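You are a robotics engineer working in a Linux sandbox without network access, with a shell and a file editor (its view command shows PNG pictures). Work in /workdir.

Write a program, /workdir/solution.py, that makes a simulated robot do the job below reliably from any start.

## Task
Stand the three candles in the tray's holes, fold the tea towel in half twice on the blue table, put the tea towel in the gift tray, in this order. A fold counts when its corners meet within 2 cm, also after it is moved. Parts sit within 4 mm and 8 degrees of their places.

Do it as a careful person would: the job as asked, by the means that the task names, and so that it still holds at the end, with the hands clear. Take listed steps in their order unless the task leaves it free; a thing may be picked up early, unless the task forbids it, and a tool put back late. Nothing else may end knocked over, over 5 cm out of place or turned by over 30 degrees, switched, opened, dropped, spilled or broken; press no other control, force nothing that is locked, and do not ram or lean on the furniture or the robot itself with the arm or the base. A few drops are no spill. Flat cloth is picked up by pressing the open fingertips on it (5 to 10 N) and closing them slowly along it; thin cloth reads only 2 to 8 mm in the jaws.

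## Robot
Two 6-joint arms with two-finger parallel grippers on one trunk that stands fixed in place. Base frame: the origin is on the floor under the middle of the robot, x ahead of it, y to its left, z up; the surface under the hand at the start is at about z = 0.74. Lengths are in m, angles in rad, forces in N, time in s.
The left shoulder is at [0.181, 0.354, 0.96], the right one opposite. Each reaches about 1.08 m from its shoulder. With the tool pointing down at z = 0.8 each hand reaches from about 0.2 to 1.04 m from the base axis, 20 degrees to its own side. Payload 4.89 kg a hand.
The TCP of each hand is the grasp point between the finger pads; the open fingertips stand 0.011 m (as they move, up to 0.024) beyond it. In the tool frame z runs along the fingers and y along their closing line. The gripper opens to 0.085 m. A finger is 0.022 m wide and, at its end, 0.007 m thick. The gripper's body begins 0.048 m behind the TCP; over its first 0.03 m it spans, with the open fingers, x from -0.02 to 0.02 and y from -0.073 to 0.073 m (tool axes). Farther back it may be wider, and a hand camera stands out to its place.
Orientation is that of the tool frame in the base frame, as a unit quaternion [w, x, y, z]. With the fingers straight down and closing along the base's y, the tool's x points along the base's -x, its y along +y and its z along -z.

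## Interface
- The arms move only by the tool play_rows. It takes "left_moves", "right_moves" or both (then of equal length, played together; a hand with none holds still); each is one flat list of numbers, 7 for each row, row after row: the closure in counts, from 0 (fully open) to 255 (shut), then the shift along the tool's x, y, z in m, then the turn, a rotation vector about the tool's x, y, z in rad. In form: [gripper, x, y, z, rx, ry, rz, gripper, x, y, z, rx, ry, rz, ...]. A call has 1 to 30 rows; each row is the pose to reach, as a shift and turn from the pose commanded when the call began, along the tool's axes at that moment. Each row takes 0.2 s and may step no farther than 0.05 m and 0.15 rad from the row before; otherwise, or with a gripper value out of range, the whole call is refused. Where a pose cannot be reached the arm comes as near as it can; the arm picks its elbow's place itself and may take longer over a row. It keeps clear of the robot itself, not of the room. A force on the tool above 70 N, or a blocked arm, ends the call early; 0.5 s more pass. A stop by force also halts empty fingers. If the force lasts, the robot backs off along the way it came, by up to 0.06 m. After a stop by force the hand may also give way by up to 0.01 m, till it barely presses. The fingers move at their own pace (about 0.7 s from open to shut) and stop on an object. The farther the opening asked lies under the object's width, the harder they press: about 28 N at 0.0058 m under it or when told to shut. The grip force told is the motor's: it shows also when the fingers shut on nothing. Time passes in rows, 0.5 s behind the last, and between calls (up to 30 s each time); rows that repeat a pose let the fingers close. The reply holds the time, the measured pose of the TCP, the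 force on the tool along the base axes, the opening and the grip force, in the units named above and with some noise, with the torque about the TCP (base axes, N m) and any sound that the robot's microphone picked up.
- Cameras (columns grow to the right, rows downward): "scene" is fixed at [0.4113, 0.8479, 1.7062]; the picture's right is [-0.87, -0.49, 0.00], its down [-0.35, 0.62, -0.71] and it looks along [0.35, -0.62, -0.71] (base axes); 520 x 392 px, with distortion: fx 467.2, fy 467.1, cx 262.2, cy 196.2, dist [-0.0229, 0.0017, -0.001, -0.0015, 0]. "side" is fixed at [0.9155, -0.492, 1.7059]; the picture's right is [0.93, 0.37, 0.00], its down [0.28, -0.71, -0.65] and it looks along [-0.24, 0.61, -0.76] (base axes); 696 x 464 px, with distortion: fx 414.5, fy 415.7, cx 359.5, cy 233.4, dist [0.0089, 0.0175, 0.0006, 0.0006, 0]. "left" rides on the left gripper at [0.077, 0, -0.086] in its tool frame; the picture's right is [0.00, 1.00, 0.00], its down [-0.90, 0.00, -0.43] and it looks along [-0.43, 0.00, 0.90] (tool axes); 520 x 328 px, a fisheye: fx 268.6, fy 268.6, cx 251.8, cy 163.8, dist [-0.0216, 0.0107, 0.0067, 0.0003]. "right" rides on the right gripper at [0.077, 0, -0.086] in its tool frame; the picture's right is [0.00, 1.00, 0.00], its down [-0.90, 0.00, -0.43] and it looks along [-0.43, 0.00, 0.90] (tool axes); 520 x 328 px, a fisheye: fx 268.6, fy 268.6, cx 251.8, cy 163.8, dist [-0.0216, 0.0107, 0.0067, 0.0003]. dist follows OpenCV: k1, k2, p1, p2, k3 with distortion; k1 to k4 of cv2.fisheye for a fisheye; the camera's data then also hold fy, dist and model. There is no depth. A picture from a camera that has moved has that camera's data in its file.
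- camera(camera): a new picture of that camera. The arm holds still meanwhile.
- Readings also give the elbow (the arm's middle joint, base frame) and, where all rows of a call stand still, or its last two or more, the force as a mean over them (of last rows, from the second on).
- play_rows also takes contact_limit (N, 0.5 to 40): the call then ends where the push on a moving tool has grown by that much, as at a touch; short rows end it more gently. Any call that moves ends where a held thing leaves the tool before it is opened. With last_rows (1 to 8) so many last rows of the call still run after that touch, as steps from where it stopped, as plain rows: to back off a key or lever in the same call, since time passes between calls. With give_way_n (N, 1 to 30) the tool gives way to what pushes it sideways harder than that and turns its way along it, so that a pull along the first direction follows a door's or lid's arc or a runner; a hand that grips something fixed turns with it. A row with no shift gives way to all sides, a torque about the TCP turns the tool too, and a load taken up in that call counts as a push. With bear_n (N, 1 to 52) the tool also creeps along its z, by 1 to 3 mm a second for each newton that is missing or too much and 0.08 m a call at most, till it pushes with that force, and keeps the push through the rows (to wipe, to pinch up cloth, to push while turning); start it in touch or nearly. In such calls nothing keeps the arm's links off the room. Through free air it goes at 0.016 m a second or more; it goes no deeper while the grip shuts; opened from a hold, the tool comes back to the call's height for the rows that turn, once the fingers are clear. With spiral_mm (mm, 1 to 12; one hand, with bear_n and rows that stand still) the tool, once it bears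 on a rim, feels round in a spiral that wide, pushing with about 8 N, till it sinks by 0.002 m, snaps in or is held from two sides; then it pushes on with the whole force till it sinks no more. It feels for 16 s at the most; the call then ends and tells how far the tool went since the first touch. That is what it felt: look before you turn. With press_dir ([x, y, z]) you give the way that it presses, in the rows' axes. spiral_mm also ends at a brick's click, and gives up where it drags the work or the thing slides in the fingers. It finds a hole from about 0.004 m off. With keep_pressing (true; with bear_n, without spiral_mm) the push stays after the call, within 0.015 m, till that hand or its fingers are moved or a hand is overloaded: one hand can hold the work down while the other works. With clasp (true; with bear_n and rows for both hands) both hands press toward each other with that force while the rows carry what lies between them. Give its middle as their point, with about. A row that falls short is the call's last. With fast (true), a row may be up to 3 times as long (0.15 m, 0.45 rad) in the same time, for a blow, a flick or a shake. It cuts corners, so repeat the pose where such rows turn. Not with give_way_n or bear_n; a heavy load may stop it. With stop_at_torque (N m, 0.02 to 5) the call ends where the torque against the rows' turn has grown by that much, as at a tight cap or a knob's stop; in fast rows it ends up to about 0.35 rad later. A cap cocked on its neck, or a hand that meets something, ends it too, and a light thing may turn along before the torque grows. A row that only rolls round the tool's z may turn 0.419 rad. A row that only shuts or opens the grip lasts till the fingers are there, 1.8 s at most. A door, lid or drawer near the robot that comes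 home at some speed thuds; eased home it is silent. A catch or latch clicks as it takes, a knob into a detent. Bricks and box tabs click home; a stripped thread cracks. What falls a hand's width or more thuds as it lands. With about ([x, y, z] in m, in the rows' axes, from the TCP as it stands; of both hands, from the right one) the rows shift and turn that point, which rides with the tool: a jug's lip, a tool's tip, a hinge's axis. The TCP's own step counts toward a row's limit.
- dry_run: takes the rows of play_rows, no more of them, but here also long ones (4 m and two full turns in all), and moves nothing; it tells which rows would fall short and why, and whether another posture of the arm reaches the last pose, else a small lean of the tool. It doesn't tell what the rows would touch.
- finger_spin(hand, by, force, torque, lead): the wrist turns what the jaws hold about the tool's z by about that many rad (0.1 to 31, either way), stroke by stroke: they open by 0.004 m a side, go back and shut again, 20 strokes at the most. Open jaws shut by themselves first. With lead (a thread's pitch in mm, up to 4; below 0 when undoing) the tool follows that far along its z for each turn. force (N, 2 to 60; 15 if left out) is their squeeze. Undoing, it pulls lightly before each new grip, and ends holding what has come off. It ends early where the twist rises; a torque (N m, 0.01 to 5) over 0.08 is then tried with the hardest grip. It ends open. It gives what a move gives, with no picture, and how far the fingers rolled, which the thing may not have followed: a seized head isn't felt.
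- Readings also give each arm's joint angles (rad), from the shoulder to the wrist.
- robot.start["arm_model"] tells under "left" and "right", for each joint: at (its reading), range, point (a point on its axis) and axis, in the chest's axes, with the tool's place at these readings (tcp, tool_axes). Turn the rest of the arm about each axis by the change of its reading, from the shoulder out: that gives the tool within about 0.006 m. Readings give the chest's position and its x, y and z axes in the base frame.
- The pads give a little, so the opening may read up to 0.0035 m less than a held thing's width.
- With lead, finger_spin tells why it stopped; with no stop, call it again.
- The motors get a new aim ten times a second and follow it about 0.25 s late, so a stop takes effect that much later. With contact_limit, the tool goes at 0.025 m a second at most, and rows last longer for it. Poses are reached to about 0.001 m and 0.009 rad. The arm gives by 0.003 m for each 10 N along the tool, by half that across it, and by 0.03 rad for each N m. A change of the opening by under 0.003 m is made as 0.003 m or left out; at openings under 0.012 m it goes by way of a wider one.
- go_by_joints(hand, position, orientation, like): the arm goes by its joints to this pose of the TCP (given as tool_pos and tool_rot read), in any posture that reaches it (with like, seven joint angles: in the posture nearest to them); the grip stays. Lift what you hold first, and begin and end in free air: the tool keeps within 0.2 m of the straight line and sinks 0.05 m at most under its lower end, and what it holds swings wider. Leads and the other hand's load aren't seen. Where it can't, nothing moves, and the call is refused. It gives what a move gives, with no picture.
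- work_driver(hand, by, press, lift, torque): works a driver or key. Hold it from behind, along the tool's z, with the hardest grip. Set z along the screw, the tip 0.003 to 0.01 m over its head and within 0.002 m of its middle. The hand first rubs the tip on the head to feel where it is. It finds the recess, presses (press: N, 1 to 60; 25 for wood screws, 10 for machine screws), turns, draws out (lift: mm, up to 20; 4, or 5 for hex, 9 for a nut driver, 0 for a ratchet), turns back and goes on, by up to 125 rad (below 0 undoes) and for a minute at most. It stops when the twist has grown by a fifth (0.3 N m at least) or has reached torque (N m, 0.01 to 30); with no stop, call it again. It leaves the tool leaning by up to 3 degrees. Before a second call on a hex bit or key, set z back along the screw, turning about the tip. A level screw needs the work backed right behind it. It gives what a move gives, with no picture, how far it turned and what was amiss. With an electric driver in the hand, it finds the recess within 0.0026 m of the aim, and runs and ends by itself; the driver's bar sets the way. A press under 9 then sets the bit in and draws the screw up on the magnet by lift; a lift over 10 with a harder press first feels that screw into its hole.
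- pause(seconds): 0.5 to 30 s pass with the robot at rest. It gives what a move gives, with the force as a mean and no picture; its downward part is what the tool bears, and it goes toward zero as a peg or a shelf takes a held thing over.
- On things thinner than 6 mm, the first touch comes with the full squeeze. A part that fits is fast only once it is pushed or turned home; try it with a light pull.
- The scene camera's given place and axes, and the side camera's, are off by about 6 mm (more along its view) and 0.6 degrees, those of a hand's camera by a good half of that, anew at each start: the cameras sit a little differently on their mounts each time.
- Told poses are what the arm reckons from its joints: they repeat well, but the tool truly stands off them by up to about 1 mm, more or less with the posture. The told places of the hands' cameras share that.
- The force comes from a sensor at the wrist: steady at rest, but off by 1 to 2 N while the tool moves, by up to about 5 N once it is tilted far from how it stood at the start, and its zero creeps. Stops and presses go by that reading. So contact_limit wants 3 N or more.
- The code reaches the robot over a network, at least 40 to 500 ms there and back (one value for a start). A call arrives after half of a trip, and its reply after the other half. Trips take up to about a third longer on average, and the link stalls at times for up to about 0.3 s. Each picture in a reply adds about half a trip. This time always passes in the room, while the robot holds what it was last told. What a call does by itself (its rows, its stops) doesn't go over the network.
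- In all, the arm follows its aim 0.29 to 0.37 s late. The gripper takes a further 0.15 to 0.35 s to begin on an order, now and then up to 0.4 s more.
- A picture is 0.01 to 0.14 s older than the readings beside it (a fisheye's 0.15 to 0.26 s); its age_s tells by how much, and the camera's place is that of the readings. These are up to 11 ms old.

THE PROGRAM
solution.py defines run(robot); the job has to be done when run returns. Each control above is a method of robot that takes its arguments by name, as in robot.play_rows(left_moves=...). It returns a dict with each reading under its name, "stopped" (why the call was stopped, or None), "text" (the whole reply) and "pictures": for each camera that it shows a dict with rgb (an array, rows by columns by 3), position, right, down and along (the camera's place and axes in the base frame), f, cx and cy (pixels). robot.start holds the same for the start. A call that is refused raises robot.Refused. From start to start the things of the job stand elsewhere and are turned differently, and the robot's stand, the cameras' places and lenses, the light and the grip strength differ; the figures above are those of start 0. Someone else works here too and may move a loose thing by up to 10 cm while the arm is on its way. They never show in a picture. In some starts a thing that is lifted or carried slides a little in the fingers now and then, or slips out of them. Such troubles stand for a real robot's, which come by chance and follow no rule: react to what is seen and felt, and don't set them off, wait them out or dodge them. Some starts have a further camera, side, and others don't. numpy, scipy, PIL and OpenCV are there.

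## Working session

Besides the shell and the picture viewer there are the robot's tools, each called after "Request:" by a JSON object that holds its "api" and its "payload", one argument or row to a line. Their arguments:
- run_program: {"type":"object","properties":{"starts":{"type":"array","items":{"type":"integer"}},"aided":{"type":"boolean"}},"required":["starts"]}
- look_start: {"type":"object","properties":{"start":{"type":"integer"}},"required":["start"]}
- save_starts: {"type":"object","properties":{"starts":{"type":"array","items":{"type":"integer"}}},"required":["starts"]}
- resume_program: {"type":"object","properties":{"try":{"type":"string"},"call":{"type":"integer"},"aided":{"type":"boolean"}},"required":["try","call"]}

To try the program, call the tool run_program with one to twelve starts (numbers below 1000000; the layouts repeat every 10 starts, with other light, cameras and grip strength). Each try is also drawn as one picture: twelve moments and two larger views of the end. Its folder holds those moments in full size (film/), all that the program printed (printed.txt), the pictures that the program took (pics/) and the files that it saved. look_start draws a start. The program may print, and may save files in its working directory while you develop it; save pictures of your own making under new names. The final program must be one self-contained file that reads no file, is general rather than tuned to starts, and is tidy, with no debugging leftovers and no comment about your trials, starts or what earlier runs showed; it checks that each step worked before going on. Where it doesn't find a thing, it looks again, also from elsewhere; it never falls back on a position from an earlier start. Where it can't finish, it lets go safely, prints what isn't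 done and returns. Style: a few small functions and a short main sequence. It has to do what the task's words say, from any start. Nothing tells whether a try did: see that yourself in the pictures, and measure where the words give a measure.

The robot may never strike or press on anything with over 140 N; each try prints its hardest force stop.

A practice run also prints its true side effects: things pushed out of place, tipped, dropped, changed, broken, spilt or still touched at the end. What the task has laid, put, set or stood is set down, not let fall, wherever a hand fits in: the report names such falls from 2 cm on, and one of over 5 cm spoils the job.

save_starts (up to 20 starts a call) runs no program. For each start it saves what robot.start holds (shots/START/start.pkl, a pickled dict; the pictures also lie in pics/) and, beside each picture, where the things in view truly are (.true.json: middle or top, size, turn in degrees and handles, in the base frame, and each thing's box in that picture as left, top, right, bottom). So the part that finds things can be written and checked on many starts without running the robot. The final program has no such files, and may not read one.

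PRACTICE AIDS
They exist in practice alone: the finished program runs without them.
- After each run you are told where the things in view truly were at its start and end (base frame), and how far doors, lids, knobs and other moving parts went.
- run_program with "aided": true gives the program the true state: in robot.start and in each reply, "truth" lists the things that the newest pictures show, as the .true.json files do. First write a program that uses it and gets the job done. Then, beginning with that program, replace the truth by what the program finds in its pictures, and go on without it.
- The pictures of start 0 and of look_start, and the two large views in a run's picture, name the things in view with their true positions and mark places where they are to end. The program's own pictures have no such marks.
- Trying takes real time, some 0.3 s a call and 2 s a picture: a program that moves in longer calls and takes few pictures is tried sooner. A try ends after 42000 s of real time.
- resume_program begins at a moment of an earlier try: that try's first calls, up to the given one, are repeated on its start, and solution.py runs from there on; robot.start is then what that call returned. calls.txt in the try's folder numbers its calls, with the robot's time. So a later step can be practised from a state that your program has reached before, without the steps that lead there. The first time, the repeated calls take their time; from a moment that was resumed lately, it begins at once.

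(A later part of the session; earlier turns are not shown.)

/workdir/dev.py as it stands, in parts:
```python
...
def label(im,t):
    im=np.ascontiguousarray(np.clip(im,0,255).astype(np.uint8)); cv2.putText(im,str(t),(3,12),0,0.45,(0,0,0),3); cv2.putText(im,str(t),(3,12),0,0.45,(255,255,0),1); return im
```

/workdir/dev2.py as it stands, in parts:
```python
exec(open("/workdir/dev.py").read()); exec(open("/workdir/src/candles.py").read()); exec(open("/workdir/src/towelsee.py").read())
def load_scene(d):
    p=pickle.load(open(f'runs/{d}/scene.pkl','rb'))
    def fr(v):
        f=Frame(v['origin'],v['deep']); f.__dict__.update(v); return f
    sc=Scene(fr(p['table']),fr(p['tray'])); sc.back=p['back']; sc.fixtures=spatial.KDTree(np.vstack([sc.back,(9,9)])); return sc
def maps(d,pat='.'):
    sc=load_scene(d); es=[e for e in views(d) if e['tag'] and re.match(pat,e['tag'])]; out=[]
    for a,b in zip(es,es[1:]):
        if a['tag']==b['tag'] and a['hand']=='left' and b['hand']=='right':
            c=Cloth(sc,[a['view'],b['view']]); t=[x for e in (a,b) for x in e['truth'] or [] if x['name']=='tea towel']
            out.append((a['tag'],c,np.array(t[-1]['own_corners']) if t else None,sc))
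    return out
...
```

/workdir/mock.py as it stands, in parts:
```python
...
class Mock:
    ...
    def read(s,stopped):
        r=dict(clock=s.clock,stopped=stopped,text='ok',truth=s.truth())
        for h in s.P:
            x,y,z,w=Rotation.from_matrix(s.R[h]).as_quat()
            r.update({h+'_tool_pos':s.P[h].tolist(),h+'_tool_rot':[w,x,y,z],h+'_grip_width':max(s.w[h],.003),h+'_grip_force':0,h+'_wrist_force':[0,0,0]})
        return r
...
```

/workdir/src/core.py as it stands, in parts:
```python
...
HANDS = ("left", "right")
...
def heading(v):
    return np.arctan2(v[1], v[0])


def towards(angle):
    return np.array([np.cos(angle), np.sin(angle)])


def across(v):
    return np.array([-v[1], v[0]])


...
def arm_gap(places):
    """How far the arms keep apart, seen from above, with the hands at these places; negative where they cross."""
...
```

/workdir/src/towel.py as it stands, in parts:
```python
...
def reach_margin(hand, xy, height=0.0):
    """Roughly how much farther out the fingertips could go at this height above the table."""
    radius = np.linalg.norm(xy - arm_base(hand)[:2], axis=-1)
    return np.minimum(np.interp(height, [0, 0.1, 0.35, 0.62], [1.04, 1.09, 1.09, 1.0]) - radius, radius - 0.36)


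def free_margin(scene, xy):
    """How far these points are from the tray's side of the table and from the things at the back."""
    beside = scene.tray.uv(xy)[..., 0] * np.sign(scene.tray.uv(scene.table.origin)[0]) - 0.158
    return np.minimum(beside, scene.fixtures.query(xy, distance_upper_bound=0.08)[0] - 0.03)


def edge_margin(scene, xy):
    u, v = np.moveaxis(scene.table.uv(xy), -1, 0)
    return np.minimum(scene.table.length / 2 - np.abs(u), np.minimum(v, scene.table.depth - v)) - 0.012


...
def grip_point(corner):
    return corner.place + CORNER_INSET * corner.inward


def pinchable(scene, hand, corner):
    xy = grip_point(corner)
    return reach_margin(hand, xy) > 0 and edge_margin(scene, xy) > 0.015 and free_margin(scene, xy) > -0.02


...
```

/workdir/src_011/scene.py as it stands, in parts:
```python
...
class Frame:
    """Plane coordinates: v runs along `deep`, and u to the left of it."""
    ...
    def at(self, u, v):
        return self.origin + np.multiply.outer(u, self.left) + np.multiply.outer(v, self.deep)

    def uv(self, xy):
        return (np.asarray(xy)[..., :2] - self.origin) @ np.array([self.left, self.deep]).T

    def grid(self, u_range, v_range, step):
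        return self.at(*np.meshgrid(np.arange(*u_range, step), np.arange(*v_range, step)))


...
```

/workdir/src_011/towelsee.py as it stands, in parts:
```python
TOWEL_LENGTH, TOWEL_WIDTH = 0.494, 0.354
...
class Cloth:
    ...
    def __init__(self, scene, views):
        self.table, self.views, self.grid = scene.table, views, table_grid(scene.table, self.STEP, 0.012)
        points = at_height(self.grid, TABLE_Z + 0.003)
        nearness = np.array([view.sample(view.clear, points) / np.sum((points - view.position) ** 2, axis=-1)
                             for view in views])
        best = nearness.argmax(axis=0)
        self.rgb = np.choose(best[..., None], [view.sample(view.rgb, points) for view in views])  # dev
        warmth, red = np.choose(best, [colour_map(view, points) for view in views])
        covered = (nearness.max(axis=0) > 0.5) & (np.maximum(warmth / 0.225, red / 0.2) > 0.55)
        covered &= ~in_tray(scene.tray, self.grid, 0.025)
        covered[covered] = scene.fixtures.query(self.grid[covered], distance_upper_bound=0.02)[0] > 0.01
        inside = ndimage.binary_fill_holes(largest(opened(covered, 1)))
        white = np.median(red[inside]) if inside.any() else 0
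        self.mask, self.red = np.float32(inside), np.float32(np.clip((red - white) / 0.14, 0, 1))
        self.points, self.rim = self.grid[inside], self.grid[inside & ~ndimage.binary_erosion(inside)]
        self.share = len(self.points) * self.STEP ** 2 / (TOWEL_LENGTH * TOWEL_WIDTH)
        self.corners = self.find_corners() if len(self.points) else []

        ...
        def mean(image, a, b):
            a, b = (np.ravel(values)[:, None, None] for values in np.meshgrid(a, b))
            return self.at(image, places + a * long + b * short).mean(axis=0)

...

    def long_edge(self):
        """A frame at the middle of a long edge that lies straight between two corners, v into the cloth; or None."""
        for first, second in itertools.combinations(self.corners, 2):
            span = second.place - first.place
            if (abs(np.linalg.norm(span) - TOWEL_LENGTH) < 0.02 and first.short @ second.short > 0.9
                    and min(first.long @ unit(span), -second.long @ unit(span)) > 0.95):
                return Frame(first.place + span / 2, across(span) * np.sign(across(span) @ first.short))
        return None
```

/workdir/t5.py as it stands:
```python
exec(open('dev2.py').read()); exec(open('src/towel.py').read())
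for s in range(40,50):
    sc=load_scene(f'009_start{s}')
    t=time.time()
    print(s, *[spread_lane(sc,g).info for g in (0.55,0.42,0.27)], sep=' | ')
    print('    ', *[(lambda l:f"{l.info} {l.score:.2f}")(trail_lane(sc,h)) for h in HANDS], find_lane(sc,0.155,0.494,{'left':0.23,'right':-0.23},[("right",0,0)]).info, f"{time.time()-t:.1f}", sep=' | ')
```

```bash
cd /workdir; python3 - <<'EOF'
def sub(path, old, new):
    s=open(path).read(); assert s.count(old)==1, (path, old, s.count(old)); open(path,'w').write(s.replace(old,new))
sub('src/towelsee.py','''    def long_edge(self):''','''    def overhang(self, start, end):
        """How far the cloth reaches beyond the line between these places, on the side where it reaches less."""
        u, v = Frame(start, end - start).uv(self.points).T
        u = np.append(u[(v > 0.06) & (v < np.linalg.norm(end - start) - 0.06)], 0)
        return min(u.max(), -u.min())

    def free_edges(self):
        """Pairs of handles at the ends of an edge that nothing lies across; long edges first."""
        handles, pairs = self.handles(), []
        for side, length in (("long", TOWEL_LENGTH), ("short", TOWEL_WIDTH)):
            for corner in self.corners:
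                end = corner.place + (length - 0.025) * getattr(corner, side)
                other = min(handles, key=lambda handle: np.linalg.norm(handle.place - end))
                if np.linalg.norm(other.place - end) < 0.1 and self.overhang(corner.place, other.place) < 0.035:
                    pairs.append((corner, other))
        return pairs

    def long_edge(self):''')
EOF
cat > t12.py <<'EOF'
exec(open('dev2.py').read()); exec(open('src/towel.py').read())
for d in sorted(glob.glob('runs/'+sys.argv[1])):
    d=d[5:]
    if not os.path.exists(f'runs/{d}/scene.pkl'): continue
    line=[]
    for t,c,tc,sc in maps(d,r's[1-9]'):
        if tc is None or c.share<0.45: continue
        s=f"{t}[{c.share:.2f}]"
        for a,b in c.free_edges():
            ids=[np.linalg.norm(tc[:,:2]-k.place,axis=1) for k in (a,b)]
            gap=max(arm_gap({h:grip_point(k) for h,k in zip(HANDS,p)}) if all(pinchable(sc,h,k) for h,k in zip(HANDS,p)) else -1 for p in ((a,b),(b,a)))
            s+=f" {ids[0].argmin()}{ids[1].argmin()}:{np.linalg.norm(a.place-b.place)*100:.0f}/{ids[0].min()*100:.0f},{ids[1].min()*100:.0f}g{gap*100:.0f}"
        line.append(s)
    print(d[9:],' | '.join(line).replace('0.','.'))
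EOF
python3 t12.py '011*'
```

```text
61 s1[.46] | s2[.54] 21:28/0,5g-100 | s3[.76] 01:49/0,0g33 10:49/0,0g33 03:28/0,5g13 12:27/0,6g-100
63 s2[.61] 30:32/0,2g-100 12:35/0,0g25 21:35/0,0g25 | s3[.88] 01:49/0,0g40 10:49/0,0g40 23:46/0,5g41 03:29/0,5g-100 12:34/0,0g10 21:34/0,0g10
64 s2[.57] 30:28/0,7g11 | s3[.50]
65 s2[.57] 13:43/5,1g40 03:28/0,8g7 21:29/0,5g16
66 s2[.62] 23:49/0,0g42 32:49/0,0g42 30:30/0,4g5 | s3[.77] 01:49/0,0g43 10:49/0,0g43 03:30/0,4g0 12:30/0,3g0 | s4[.76] 32:42/0,5g36 01:44/2,4g38 30:32/0,2g4 03:32/2,0g4 | s5[.54] 21:31/0,1g10 03:28/0,1g16 | s6[.73] 01:47/0,0g40 23:42/3,0g35 10:47/0,0g40 03:28/0,4g-4 21:30/3,0g5 12:30/0,3g5 | s7[.76] 32:45/0,3g39 30:31/0,2g4 | s8[.77] 10:49/0,0g42 01:49/0,0g42 32:43/3,4g37 12:30/0,7g1 03:28/0,3g0 30:28/3,0g0
67 s2[.57] 12:28/3,0g14 30:34/0,1g12 | s8[.58] 30:28/0,1g13
68 s2[.59] 30:30/0,3g10 12:31/0,0g23 | s3[.86] 01:49/0,0g41 10:49/0,0g41 23:48/3,7g42 03:28/0,7g-100 12:32/0,3g10 21:32/3,0g10
69 s1[.51] 03:34/0,0g-100 | s2[.60] 03:31/0,4g3 | s5[.56] 30:24/0,6g-100 12:31/0,1g23
70 s2[.56] 30:31/1,0g7 | s3[.59] 01:39/0,0g34 03:29/0,5g-100 30:29/5,0g-100 | s4[.56] 03:29/0,6g-100 | s7[.49] 03:25/0,11g9
71 s2[.49] | s3[.81] 12:29/0,6g-100 | s4[.56] 03:29/1,6g22 21:30/1,4g-100 | s7[.64] 30:30/6,1g-100 | s8[.71] 23:48/5,10g34 21:30/5,1g20
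72 s2[.58] 21:35/1,1g23 12:35/1,1g23 30:30/0,0g14 | s7[.49] | s8[.78] 23:50/1,0g43 32:50/0,1g43 21:26/1,5g-2 30:30/0,4g3
73 s2[.56] 30:32/0,3g10 23:41/0,0g34 | s4[.55] | s6[.66] 32:44/0,2g37 30:29/0,6g-100 | s7[.80] 01:49/0,1g41 03:30/0,4g-100
```

```bash
cd /workdir; cat > t13.py <<'EOF'
exec(open('dev2.py').read()); exec(open('src/towel.py').read())
ims=[]
for d,t in [a.split(':') for a in sys.argv[1:]]:
    for t,c,tc,sc in maps('011_start'+d,t+'$')[:1]:
        ex=lambda a,b:(c.rgb[...,a]-c.rgb[...,b])/(c.rgb[...,a]+c.rgb[...,b]+8)
        ch=np.float32(np.stack([ex(0,1),ex(2,1)],-1)); ch-=np.median(ch[c.mask>0],axis=0)
        pr=np.float32((np.abs(ch).max(-1)>0.09))
        im=np.ascontiguousarray(np.clip(c.rgb,0,255).astype(np.uint8)); txt=''
        for k in c.corners:
            best=[]
            for a in np.radians(np.arange(-8,8.1,1)):
                L=towards(heading(k.long)+a); S=across(L)*np.sign(across(L)@k.short)
                s=np.arange(0.06,0.36,0.004)[:,None,None]; w=np.arange(0.004,0.032,0.004)[None,:,None]
                near=np.arange(0.02,0.11,0.004)[:,None]
                fit=c.at(c.mask,k.place+near*L+0.003*S).mean()-c.at(c.mask,k.place+near*L-0.003*S).mean()
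                best.append((c.at(pr,k.place+s*L+w*S).mean()-0.3*fit,c.at(pr,k.place+s*L+w*S).mean(),L))
            _,v,L=min(best,key=lambda b:b[0])
            px=lambda p:tuple(int(x) for x in (c.table.uv(p)-c.table.uv(c.grid[0,0]))/c.STEP)
            cv2.line(im,px(k.place),px(k.place+0.36*L),(0,0,0),1); txt+=f" u{c.table.uv(k.place)[0]*100:.0f}:{100*v:.0f}"
        r,q=np.argwhere(c.mask).mean(axis=0).astype(int); im=np.pad(im,((200,200),(200,200),(0,0)))
        im=im[r+200-110:r+200+90,q+200-165:q+200+165][::-1,::-1]
        ims.append(label(im,f"{d} {t}"+txt))
grid(ims,4)
EOF
python3 t13.py 65:s2 67:s2 69:s5 70:s2 70:s4 66:s5 63:s2 68:s2 73:s2 64:s2 72:s2 71:s4
```

```text
(no output)
```

View /workdir/pics/m.png

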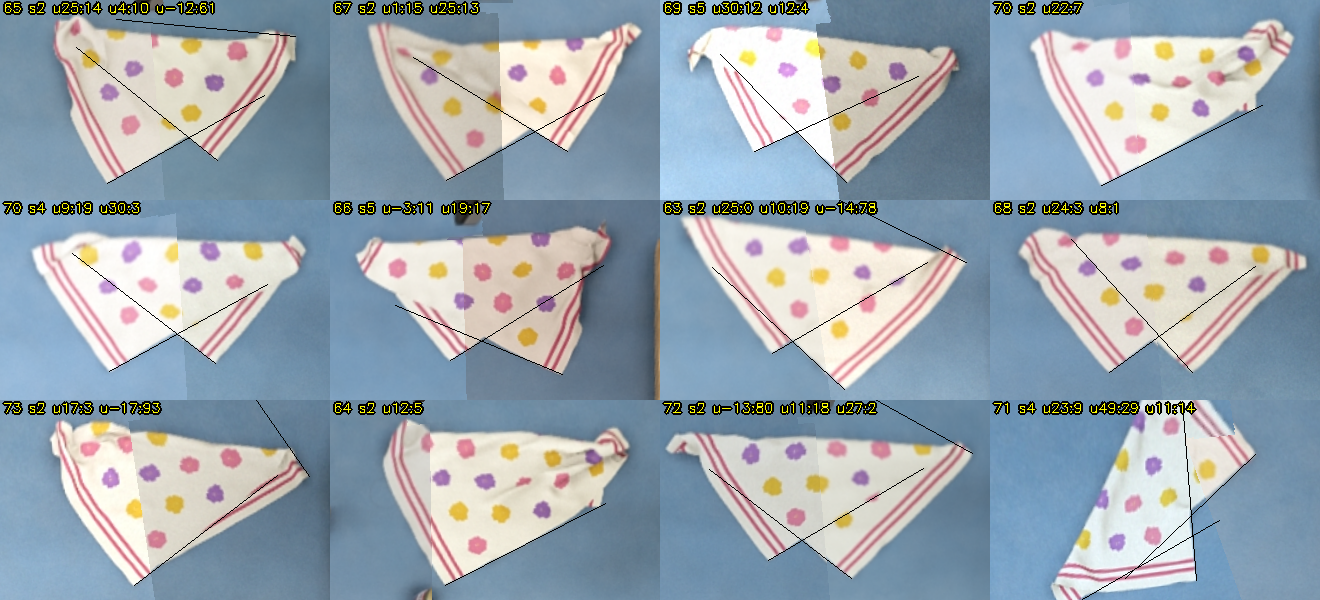

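```bash
cd /workdir; python3 - <<'EOF'
import re
s=open('src/towelsee.py').read()
a=s.index("    def overhang("); b=s.index("    def long_edge(")
s=s[:a]+'''    def overlaid(self, corner, end):
        """From 0: how likely other layers lie across the long edge from this corner to end. They show their print
        where the edge has its plain margin, and they reach beyond it."""
        line = Frame(corner.place, end - corner.place)
        side, length = np.sign(line.left @ corner.short), line.uv(end)[1]
        u, v = np.meshgrid(np.arange(0.004, 0.03, 0.004), np.arange(0.06, length - 0.08, 0.004))
        margin = min(self.at(self.printed, line.at(side * u + slant * v, v)).mean() for slant in (-0.04, 0, 0.04))
        return margin + 0.1 * self.at(self.mask, line.at(-side * (u + 0.03), v)).mean()

    def long_edges(self):
        """Pairs of handles at the ends of a long edge, those that lie most freely first."""
        handles, pairs = self.handles(), []
        for corner in self.corners:
            end = corner.place + (TOWEL_LENGTH - 0.025) * corner.long
            other = min(handles, key=lambda handle: np.linalg.norm(handle.place - end))
            if np.linalg.norm(other.place - end) < 0.11 and self.at(self.mask, corner.place + 0.2 * corner.inward) > 0.5:
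                pairs.append((corner, other))
        return sorted(pairs, key=lambda pair: self.overlaid(pair[0], pair[1].place) - 0.1 * pair[1].likeness)

'''+s[b:]
s=s.replace('''        white = np.median(red[inside]) if inside.any() else 0
        self.mask, self.red = np.float32(inside), np.float32(np.clip((red - white) / 0.14, 0, 1))
''','''        warmth, red = (image - np.median(image[inside | ~inside.any()]) for image in (warmth, red))
        self.mask, self.red = np.float32(inside), np.float32(np.clip(red / 0.14, 0, 1))
        self.printed = self.mask * ((warmth > 0.12) | (red > 0.09))
''')
open('src/towelsee.py','w').write(s)
s=open('t12.py').read().replace('c.free_edges()','c.long_edges()').replace('g{gap*100:.0f}','o{100*c.overlaid(a,b.place):.0f}{\'!\'*int(gap<0.24)}').replace('c.share<0.45','c.share<0.3')
open('t12.py','w').write(s)
EOF
python3 t12.py '011*'
```

```text
Traceback (most recent call last):
  File "/workdir/t12.py", line 9, in <module>
    for a,b in c.long_edges():
               ~~~~~~~~~~~~^^
  File "<string>", line 117, in long_edges
  File "<string>", line 53, in at
RuntimeError: input and output rank must be > 0
```

```bash
cd /workdir; sed -i 's/ and self.at(self.mask, corner.place + 0.2 \* corner.inward) > 0.5:/:/' src/towelsee.py; python3 t12.py '011*'
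```

```text
61 s1[.46] | s2[.54] 23:44/0,1o8 01:45/0,5o16! | s3[.76] 01:49/0,0o4 10:49/0,0o5
63 s1[.34] | s2[.61] 10:47/0,2o7! 32:41/0,5o10 | s3[.88] 10:49/0,0o4 01:49/0,0o4 23:46/0,5o3
64 s1[.38] | s2[.57] 32:45/0,3o15 | s3[.50] | s4[.44] 10:47/0,0o24
65 s1[.41] 23:42/5,3o9 | s2[.57] 13:43/5,1o1 23:42/0,4o18 01:45/0,0o19 | s3[.43] 31:47/0,6o17
66 s1[.41] 10:47/2,3o18 20:49/6,3o25 | s2[.62] 32:49/0,0o6 23:49/0,0o7 | s3[.77] 10:49/0,0o13 01:49/0,0o13 | s4[.76] 01:44/2,4o2 32:42/0,5o4 | s5[.54] 23:47/0,1o13 01:41/0,1o22 | s6[.73] 10:47/0,0o12 01:47/0,0o12 23:42/3,0o12 | s7[.76] 32:45/0,3o9 | s8[.77] 10:49/0,0o13 01:49/0,0o13 32:43/3,4o13
67 s1[.36] | s2[.57] 32:49/0,0o22 10:47/3,1o22 | s3[.38] | s4[.31] | s5[.34] 02:44/0,7o6 | s7[.36] | s8[.58] 32:44/0,3o19 10:48/0,1o20
68 s1[.41] | s2[.59] 32:45/0,0o11 10:42/0,7o10 | s3[.86] 10:49/0,0o2 01:49/0,0o3 23:48/3,7o2
69 s1[.51] | s2[.60] | s4[.36] | s5[.56] 10:41/0,6o5! 32:44/0,4o17 | s6[.41] | s8[.34]
70 s1[.38] | s2[.56] 32:48/1,1o26 | s3[.59] 01:39/0,0o7 13:45/0,0o10 32:47/5,0o19 | s4[.56] 23:43/0,6o15 01:46/0,3o20! | s6[.37] | s7[.49] | s8[.41]
71 s1[.34] | s2[.49] | s3[.81] | s4[.56] 01:46/1,2o6! 32:50/0,1o20 23:50/1,0o21 | s5[.38] 31:50/0,4o21! | s6[.39] 20:40/3,13o12 | s7[.64] 32:47/6,7o24 | s8[.71] 23:48/5,10o11
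72 s1[.32] | s2[.58] 32:46/0,1o12 10:45/1,0o19 | s6[.37] | s7[.49] 01:45/0,3o8 23:40/1,5o16 | s8[.78] 32:50/0,1o11 23:50/1,0o11
73 s1[.37] | s2[.56] 32:41/0,7o5 | s3[.31] | s4[.55] | s5[.40] | s6[.66] 32:44/0,2o13 | s7[.80] 01:49/0,1o13 | s8[.30]
```

```bash
cd /workdir; cat > t14.py <<'EOF'
exec(open('dev2.py').read()); exec(open('src/towel.py').read())
for d,t in [a.split(':') for a in sys.argv[1:]]:
    for t,c,tc,sc in maps('011_start'+d,t+'$')[:1]:
        for a,b in c.long_edges():
            p=max(((a,b),(b,a)),key=lambda p:arm_gap({h:grip_point(k) for h,k in zip(HANDS,p)}))
            print(d,t,f"gap {arm_gap({h:grip_point(k) for h,k in zip(HANDS,p)}):.2f}",*[f"{h[0]} {np.round(sc.table.uv(grip_point(k)),2)} reach {reach_margin(h,grip_point(k)):.3f} edge {edge_margin(sc,grip_point(k)):.2f} free {free_margin(sc,grip_point(k)):.2f}" for h,k in zip(HANDS,p)])
EOF
python3 t14.py 61:s2 63:s2 69:s5 70:s4 71:s4; python3 t5.py 2>&1 | cut -c1-200 | grep -v "^  "
```

```text
61 s2 gap 0.36 l [0.46 0.17] reach 0.017 edge 0.16 free 0.64 r [0.18 0.42] reach 0.207 edge 0.28 free 0.36
61 s2 gap 0.18 l [0.3  0.22] reach -0.010 edge 0.21 free 0.48 r [0.32 0.6 ] reach -0.016 edge 0.10 free 0.50
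63 s2 gap 0.23 l [0.39 0.44] reach 0.070 edge 0.24 free 0.57 r [0.1  0.16] reach 0.131 edge 0.15 free 0.28
63 s2 gap 0.36 l [0.24 0.23] reach 0.274 edge 0.22 free 0.42 r [-0.09  0.37] reach 0.060 edge 0.31 free 0.09
69 s5 gap 0.23 l [0.39 0.41] reach 0.100 edge 0.25 free 0.57 r [0.12 0.19] reach 0.098 edge 0.18 free 0.30
69 s5 gap 0.38 l [0.29 0.25] reach 0.260 edge 0.24 free 0.47 r [-0.07  0.39] reach 0.033 edge 0.30 free 0.11
70 s4 gap 0.27 l [0.41 0.36] reach 0.098 edge 0.23 free 0.59 r [0.09 0.2 ] reach 0.044 edge 0.18 free 0.27
70 s4 gap 0.39 l [0.29 0.18] reach 0.290 edge 0.17 free 0.47 r [-0.06  0.37] reach -0.021 edge 0.32 free 0.12
71 s4 gap 0.18 l [0.26 0.19] reach 0.019 edge 0.18 free 0.44 r [0.29 0.6 ] reach -0.001 edge 0.10 free 0.47
71 s4 gap 0.42 l [0.48 0.14] reach 0.042 edge 0.13 free 0.66 r [0.15 0.42] reach 0.226 edge 0.28 free 0.33
71 s4 gap 0.42 l [0.48 0.14] reach 0.042 edge 0.13 free 0.66 r [0.15 0.42] reach 0.226 edge 0.28 free 0.33
40 | [0.17 0.34] 0 room 0.028 reach 0.032 apart 0.27 edge True | [0.11 0.36] 0 room 0.018 reach 0.012 apart 0.19 edge True | [-0.03  0.46] -8 room -0.041 reach -0.039 apart 0.06 edge True
41 | [0.33 0.42] 60 room -0.019 reach 0.002 apart 0.10 edge False | [0.37 0.38] 67 room 0.006 reach 0.001 apart 0.01 edge False | [0.53 0.32] 67 room -0.038 reach -0.039 apart -0.03 edge False
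42 | [0.19 0.36] 0 room 0.048 reach 0.106 apart 0.32 edge True | [0.11 0.38] 0 room 0.037 reach 0.092 apart 0.21 edge True | [0.03 0.48] 0 room -0.002 reach -0.002 apart 0.06 edge True
43 | [0.17 0.34] 0 room 0.028 reach 0.092 apart 0.27 edge True | [0.11 0.38] 0 room 0.038 reach 0.053 apart 0.20 edge True | [-0.01  0.48] -8 room -0.021 reach -0.007 apart 0.06 edge True
44 | [0.18 0.34] 0 room 0.028 reach 0.031 apart 0.33 edge True | [0.1  0.36] 0 room 0.018 reach 0.016 apart 0.21 edge True | [0.04 0.42] 0 room -0.062 reach -0.046 apart 0.06 edge True
45 | [0.19 0.36] 0 room 0.048 reach 0.106 apart 0.32 edge True | [0.11 0.38] 0 room 0.037 reach 0.092 apart 0.21 edge True | [0.03 0.48] 0 room -0.002 reach -0.002 apart 0.06 edge True
46 | [0.19 0.36] 0 room 0.048 reach 0.129 apart 0.34 edge True | [0.13 0.38] 0 room 0.038 reach 0.109 apart 0.21 edge True | [0.13 0.48] 0 room -0.002 reach -0.007 apart 0.06 edge True
47 | [0.17 0.34] 0 room 0.028 reach 0.094 apart 0.34 edge True | [0.13 0.38] 0 room 0.038 reach 0.049 apart 0.21 edge True | [0.09 0.46] 0 room -0.022 reach -0.037 apart 0.06 edge True
48 | [0.17 0.34] 0 room 0.028 reach 0.048 apart 0.29 edge True | [0.11 0.38] 0 room 0.037 reach 0.010 apart 0.20 edge True | [-0.01  0.46] -8 room -0.041 reach -0.033 apart 0.06 edge True
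49 | [0.17 0.34] 0 room 0.028 reach 0.096 apart 0.28 edge True | [0.13 0.38] 0 room 0.038 reach 0.049 apart 0.20 edge True | [-0.01  0.48] 0 room -0.012 reach -0.019 apart 0.06 edge True
```

```bash
cd /workdir; python3 - <<'EOF'
s=open('src/towelsee.py').read()
a=s.index("    def overlaid("); b=s.index("    def long_edges(")
s=s[:a]+'''    def overlaid(self, corner):
        """Higher where another layer lies across this corner's long edge: its print shows in the edge's plain margin."""
        def cost(slant):
            def mean(image, insets, length):
                a, b = (values[..., None] for values in np.meshgrid(np.arange(0.05, length, 0.004), insets))
                return self.at(image, corner.place + a * corner.long + (b + slant * a) * corner.short).mean()

            outline = mean(self.mask, 0.004, 0.11) - mean(self.mask, -0.004, 0.11)
            return mean(self.printed, np.arange(0.004, 0.03, 0.004), 0.36) + 0.3 * (1 - outline)

        return min(map(cost, np.arange(-0.14, 0.15, 0.02)))

'''+s[b:]
s=s.replace("self.overlaid(pair[0], pair[1].place) - 0.1 * pair[1].likeness","self.overlaid(pair[0]) - 0.1 * pair[1].likeness")
open('src/towelsee.py','w').write(s)
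s=open('t12.py').read().replace('c.overlaid(a,b.place)','c.overlaid(a)').replace('gap<0.24','gap<0.2')
open('t12.py','w').write(s)
EOF
python3 t12.py '011*' | sed 's/ | s[0-9]\[\.[0-9]*\] |/ |/g'
```

```text
61 s1[.46] | s2[.54] 23:44/0,1o9 01:45/0,5o8! | s3[.76] 01:49/0,0o1 10:49/0,0o3
63 s1[.34] | s2[.61] 10:47/0,2o20 32:41/0,5o30 | s3[.88] 10:49/0,0o0 01:49/0,0o0 23:46/0,5o8
64 s1[.38] | s2[.57] 32:45/0,3o2 | s4[.44] 10:47/0,0o11
65 s1[.41] 23:42/5,3o17 | s2[.57] 01:45/0,0o14 13:43/5,1o22 23:42/0,4o24 | s3[.43] 31:47/0,6o25
66 s1[.41] 20:49/6,3o22 10:47/2,3o43 | s2[.62] 32:49/0,0o1 23:49/0,0o1 | s3[.77] 10:49/0,0o0 01:49/0,0o0 | s4[.76] 01:44/2,4o2 32:42/0,5o1 | s5[.54] 23:47/0,1o9 01:41/0,1o28 | s6[.73] 10:47/0,0o0 01:47/0,0o0 23:42/3,0o12 | s7[.76] 32:45/0,3o1 | s8[.77] 01:49/0,0o0 10:49/0,0o0 32:43/3,4o18
67 s1[.36] | s2[.57] 32:49/0,0o12 10:47/3,1o24 | s4[.31] | s5[.34] 02:44/0,7o17 | s8[.58] 10:48/0,1o3 32:44/0,3o31
68 s1[.41] | s2[.59] 32:45/0,0o2 10:42/0,7o29 | s3[.86] 10:49/0,0o0 01:49/0,0o0 23:48/3,7o7
69 s1[.51] | s4[.36] | s5[.56] 10:41/0,6o3 32:44/0,4o19 | s8[.34]
70 s1[.38] | s2[.56] 32:48/1,1o2 | s3[.59] 01:39/0,0o1 32:47/5,0o18 13:45/0,0o30 | s4[.56] 01:46/0,3o4! 23:43/0,6o19 | s7[.49] | s8[.41]
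71 s1[.34] | s3[.81] | s4[.56] 23:50/1,0o13 01:46/1,2o8! 32:50/0,1o28 | s5[.38] 31:50/0,4o26! | s6[.39] 20:40/3,13o24 | s7[.64] 32:47/6,7o40 | s8[.71] 23:48/5,10o8
72 s1[.32] | s2[.58] 32:46/0,1o15 10:45/1,0o25 | s7[.49] 01:45/0,3o8 23:40/1,5o11 | s8[.78] 23:50/1,0o1 32:50/0,1o3
73 s1[.37] | s2[.56] 32:41/0,7o15 | s4[.55] | s6[.66] 32:44/0,2o0 | s7[.80] 01:49/0,1o0 | s8[.30]
```

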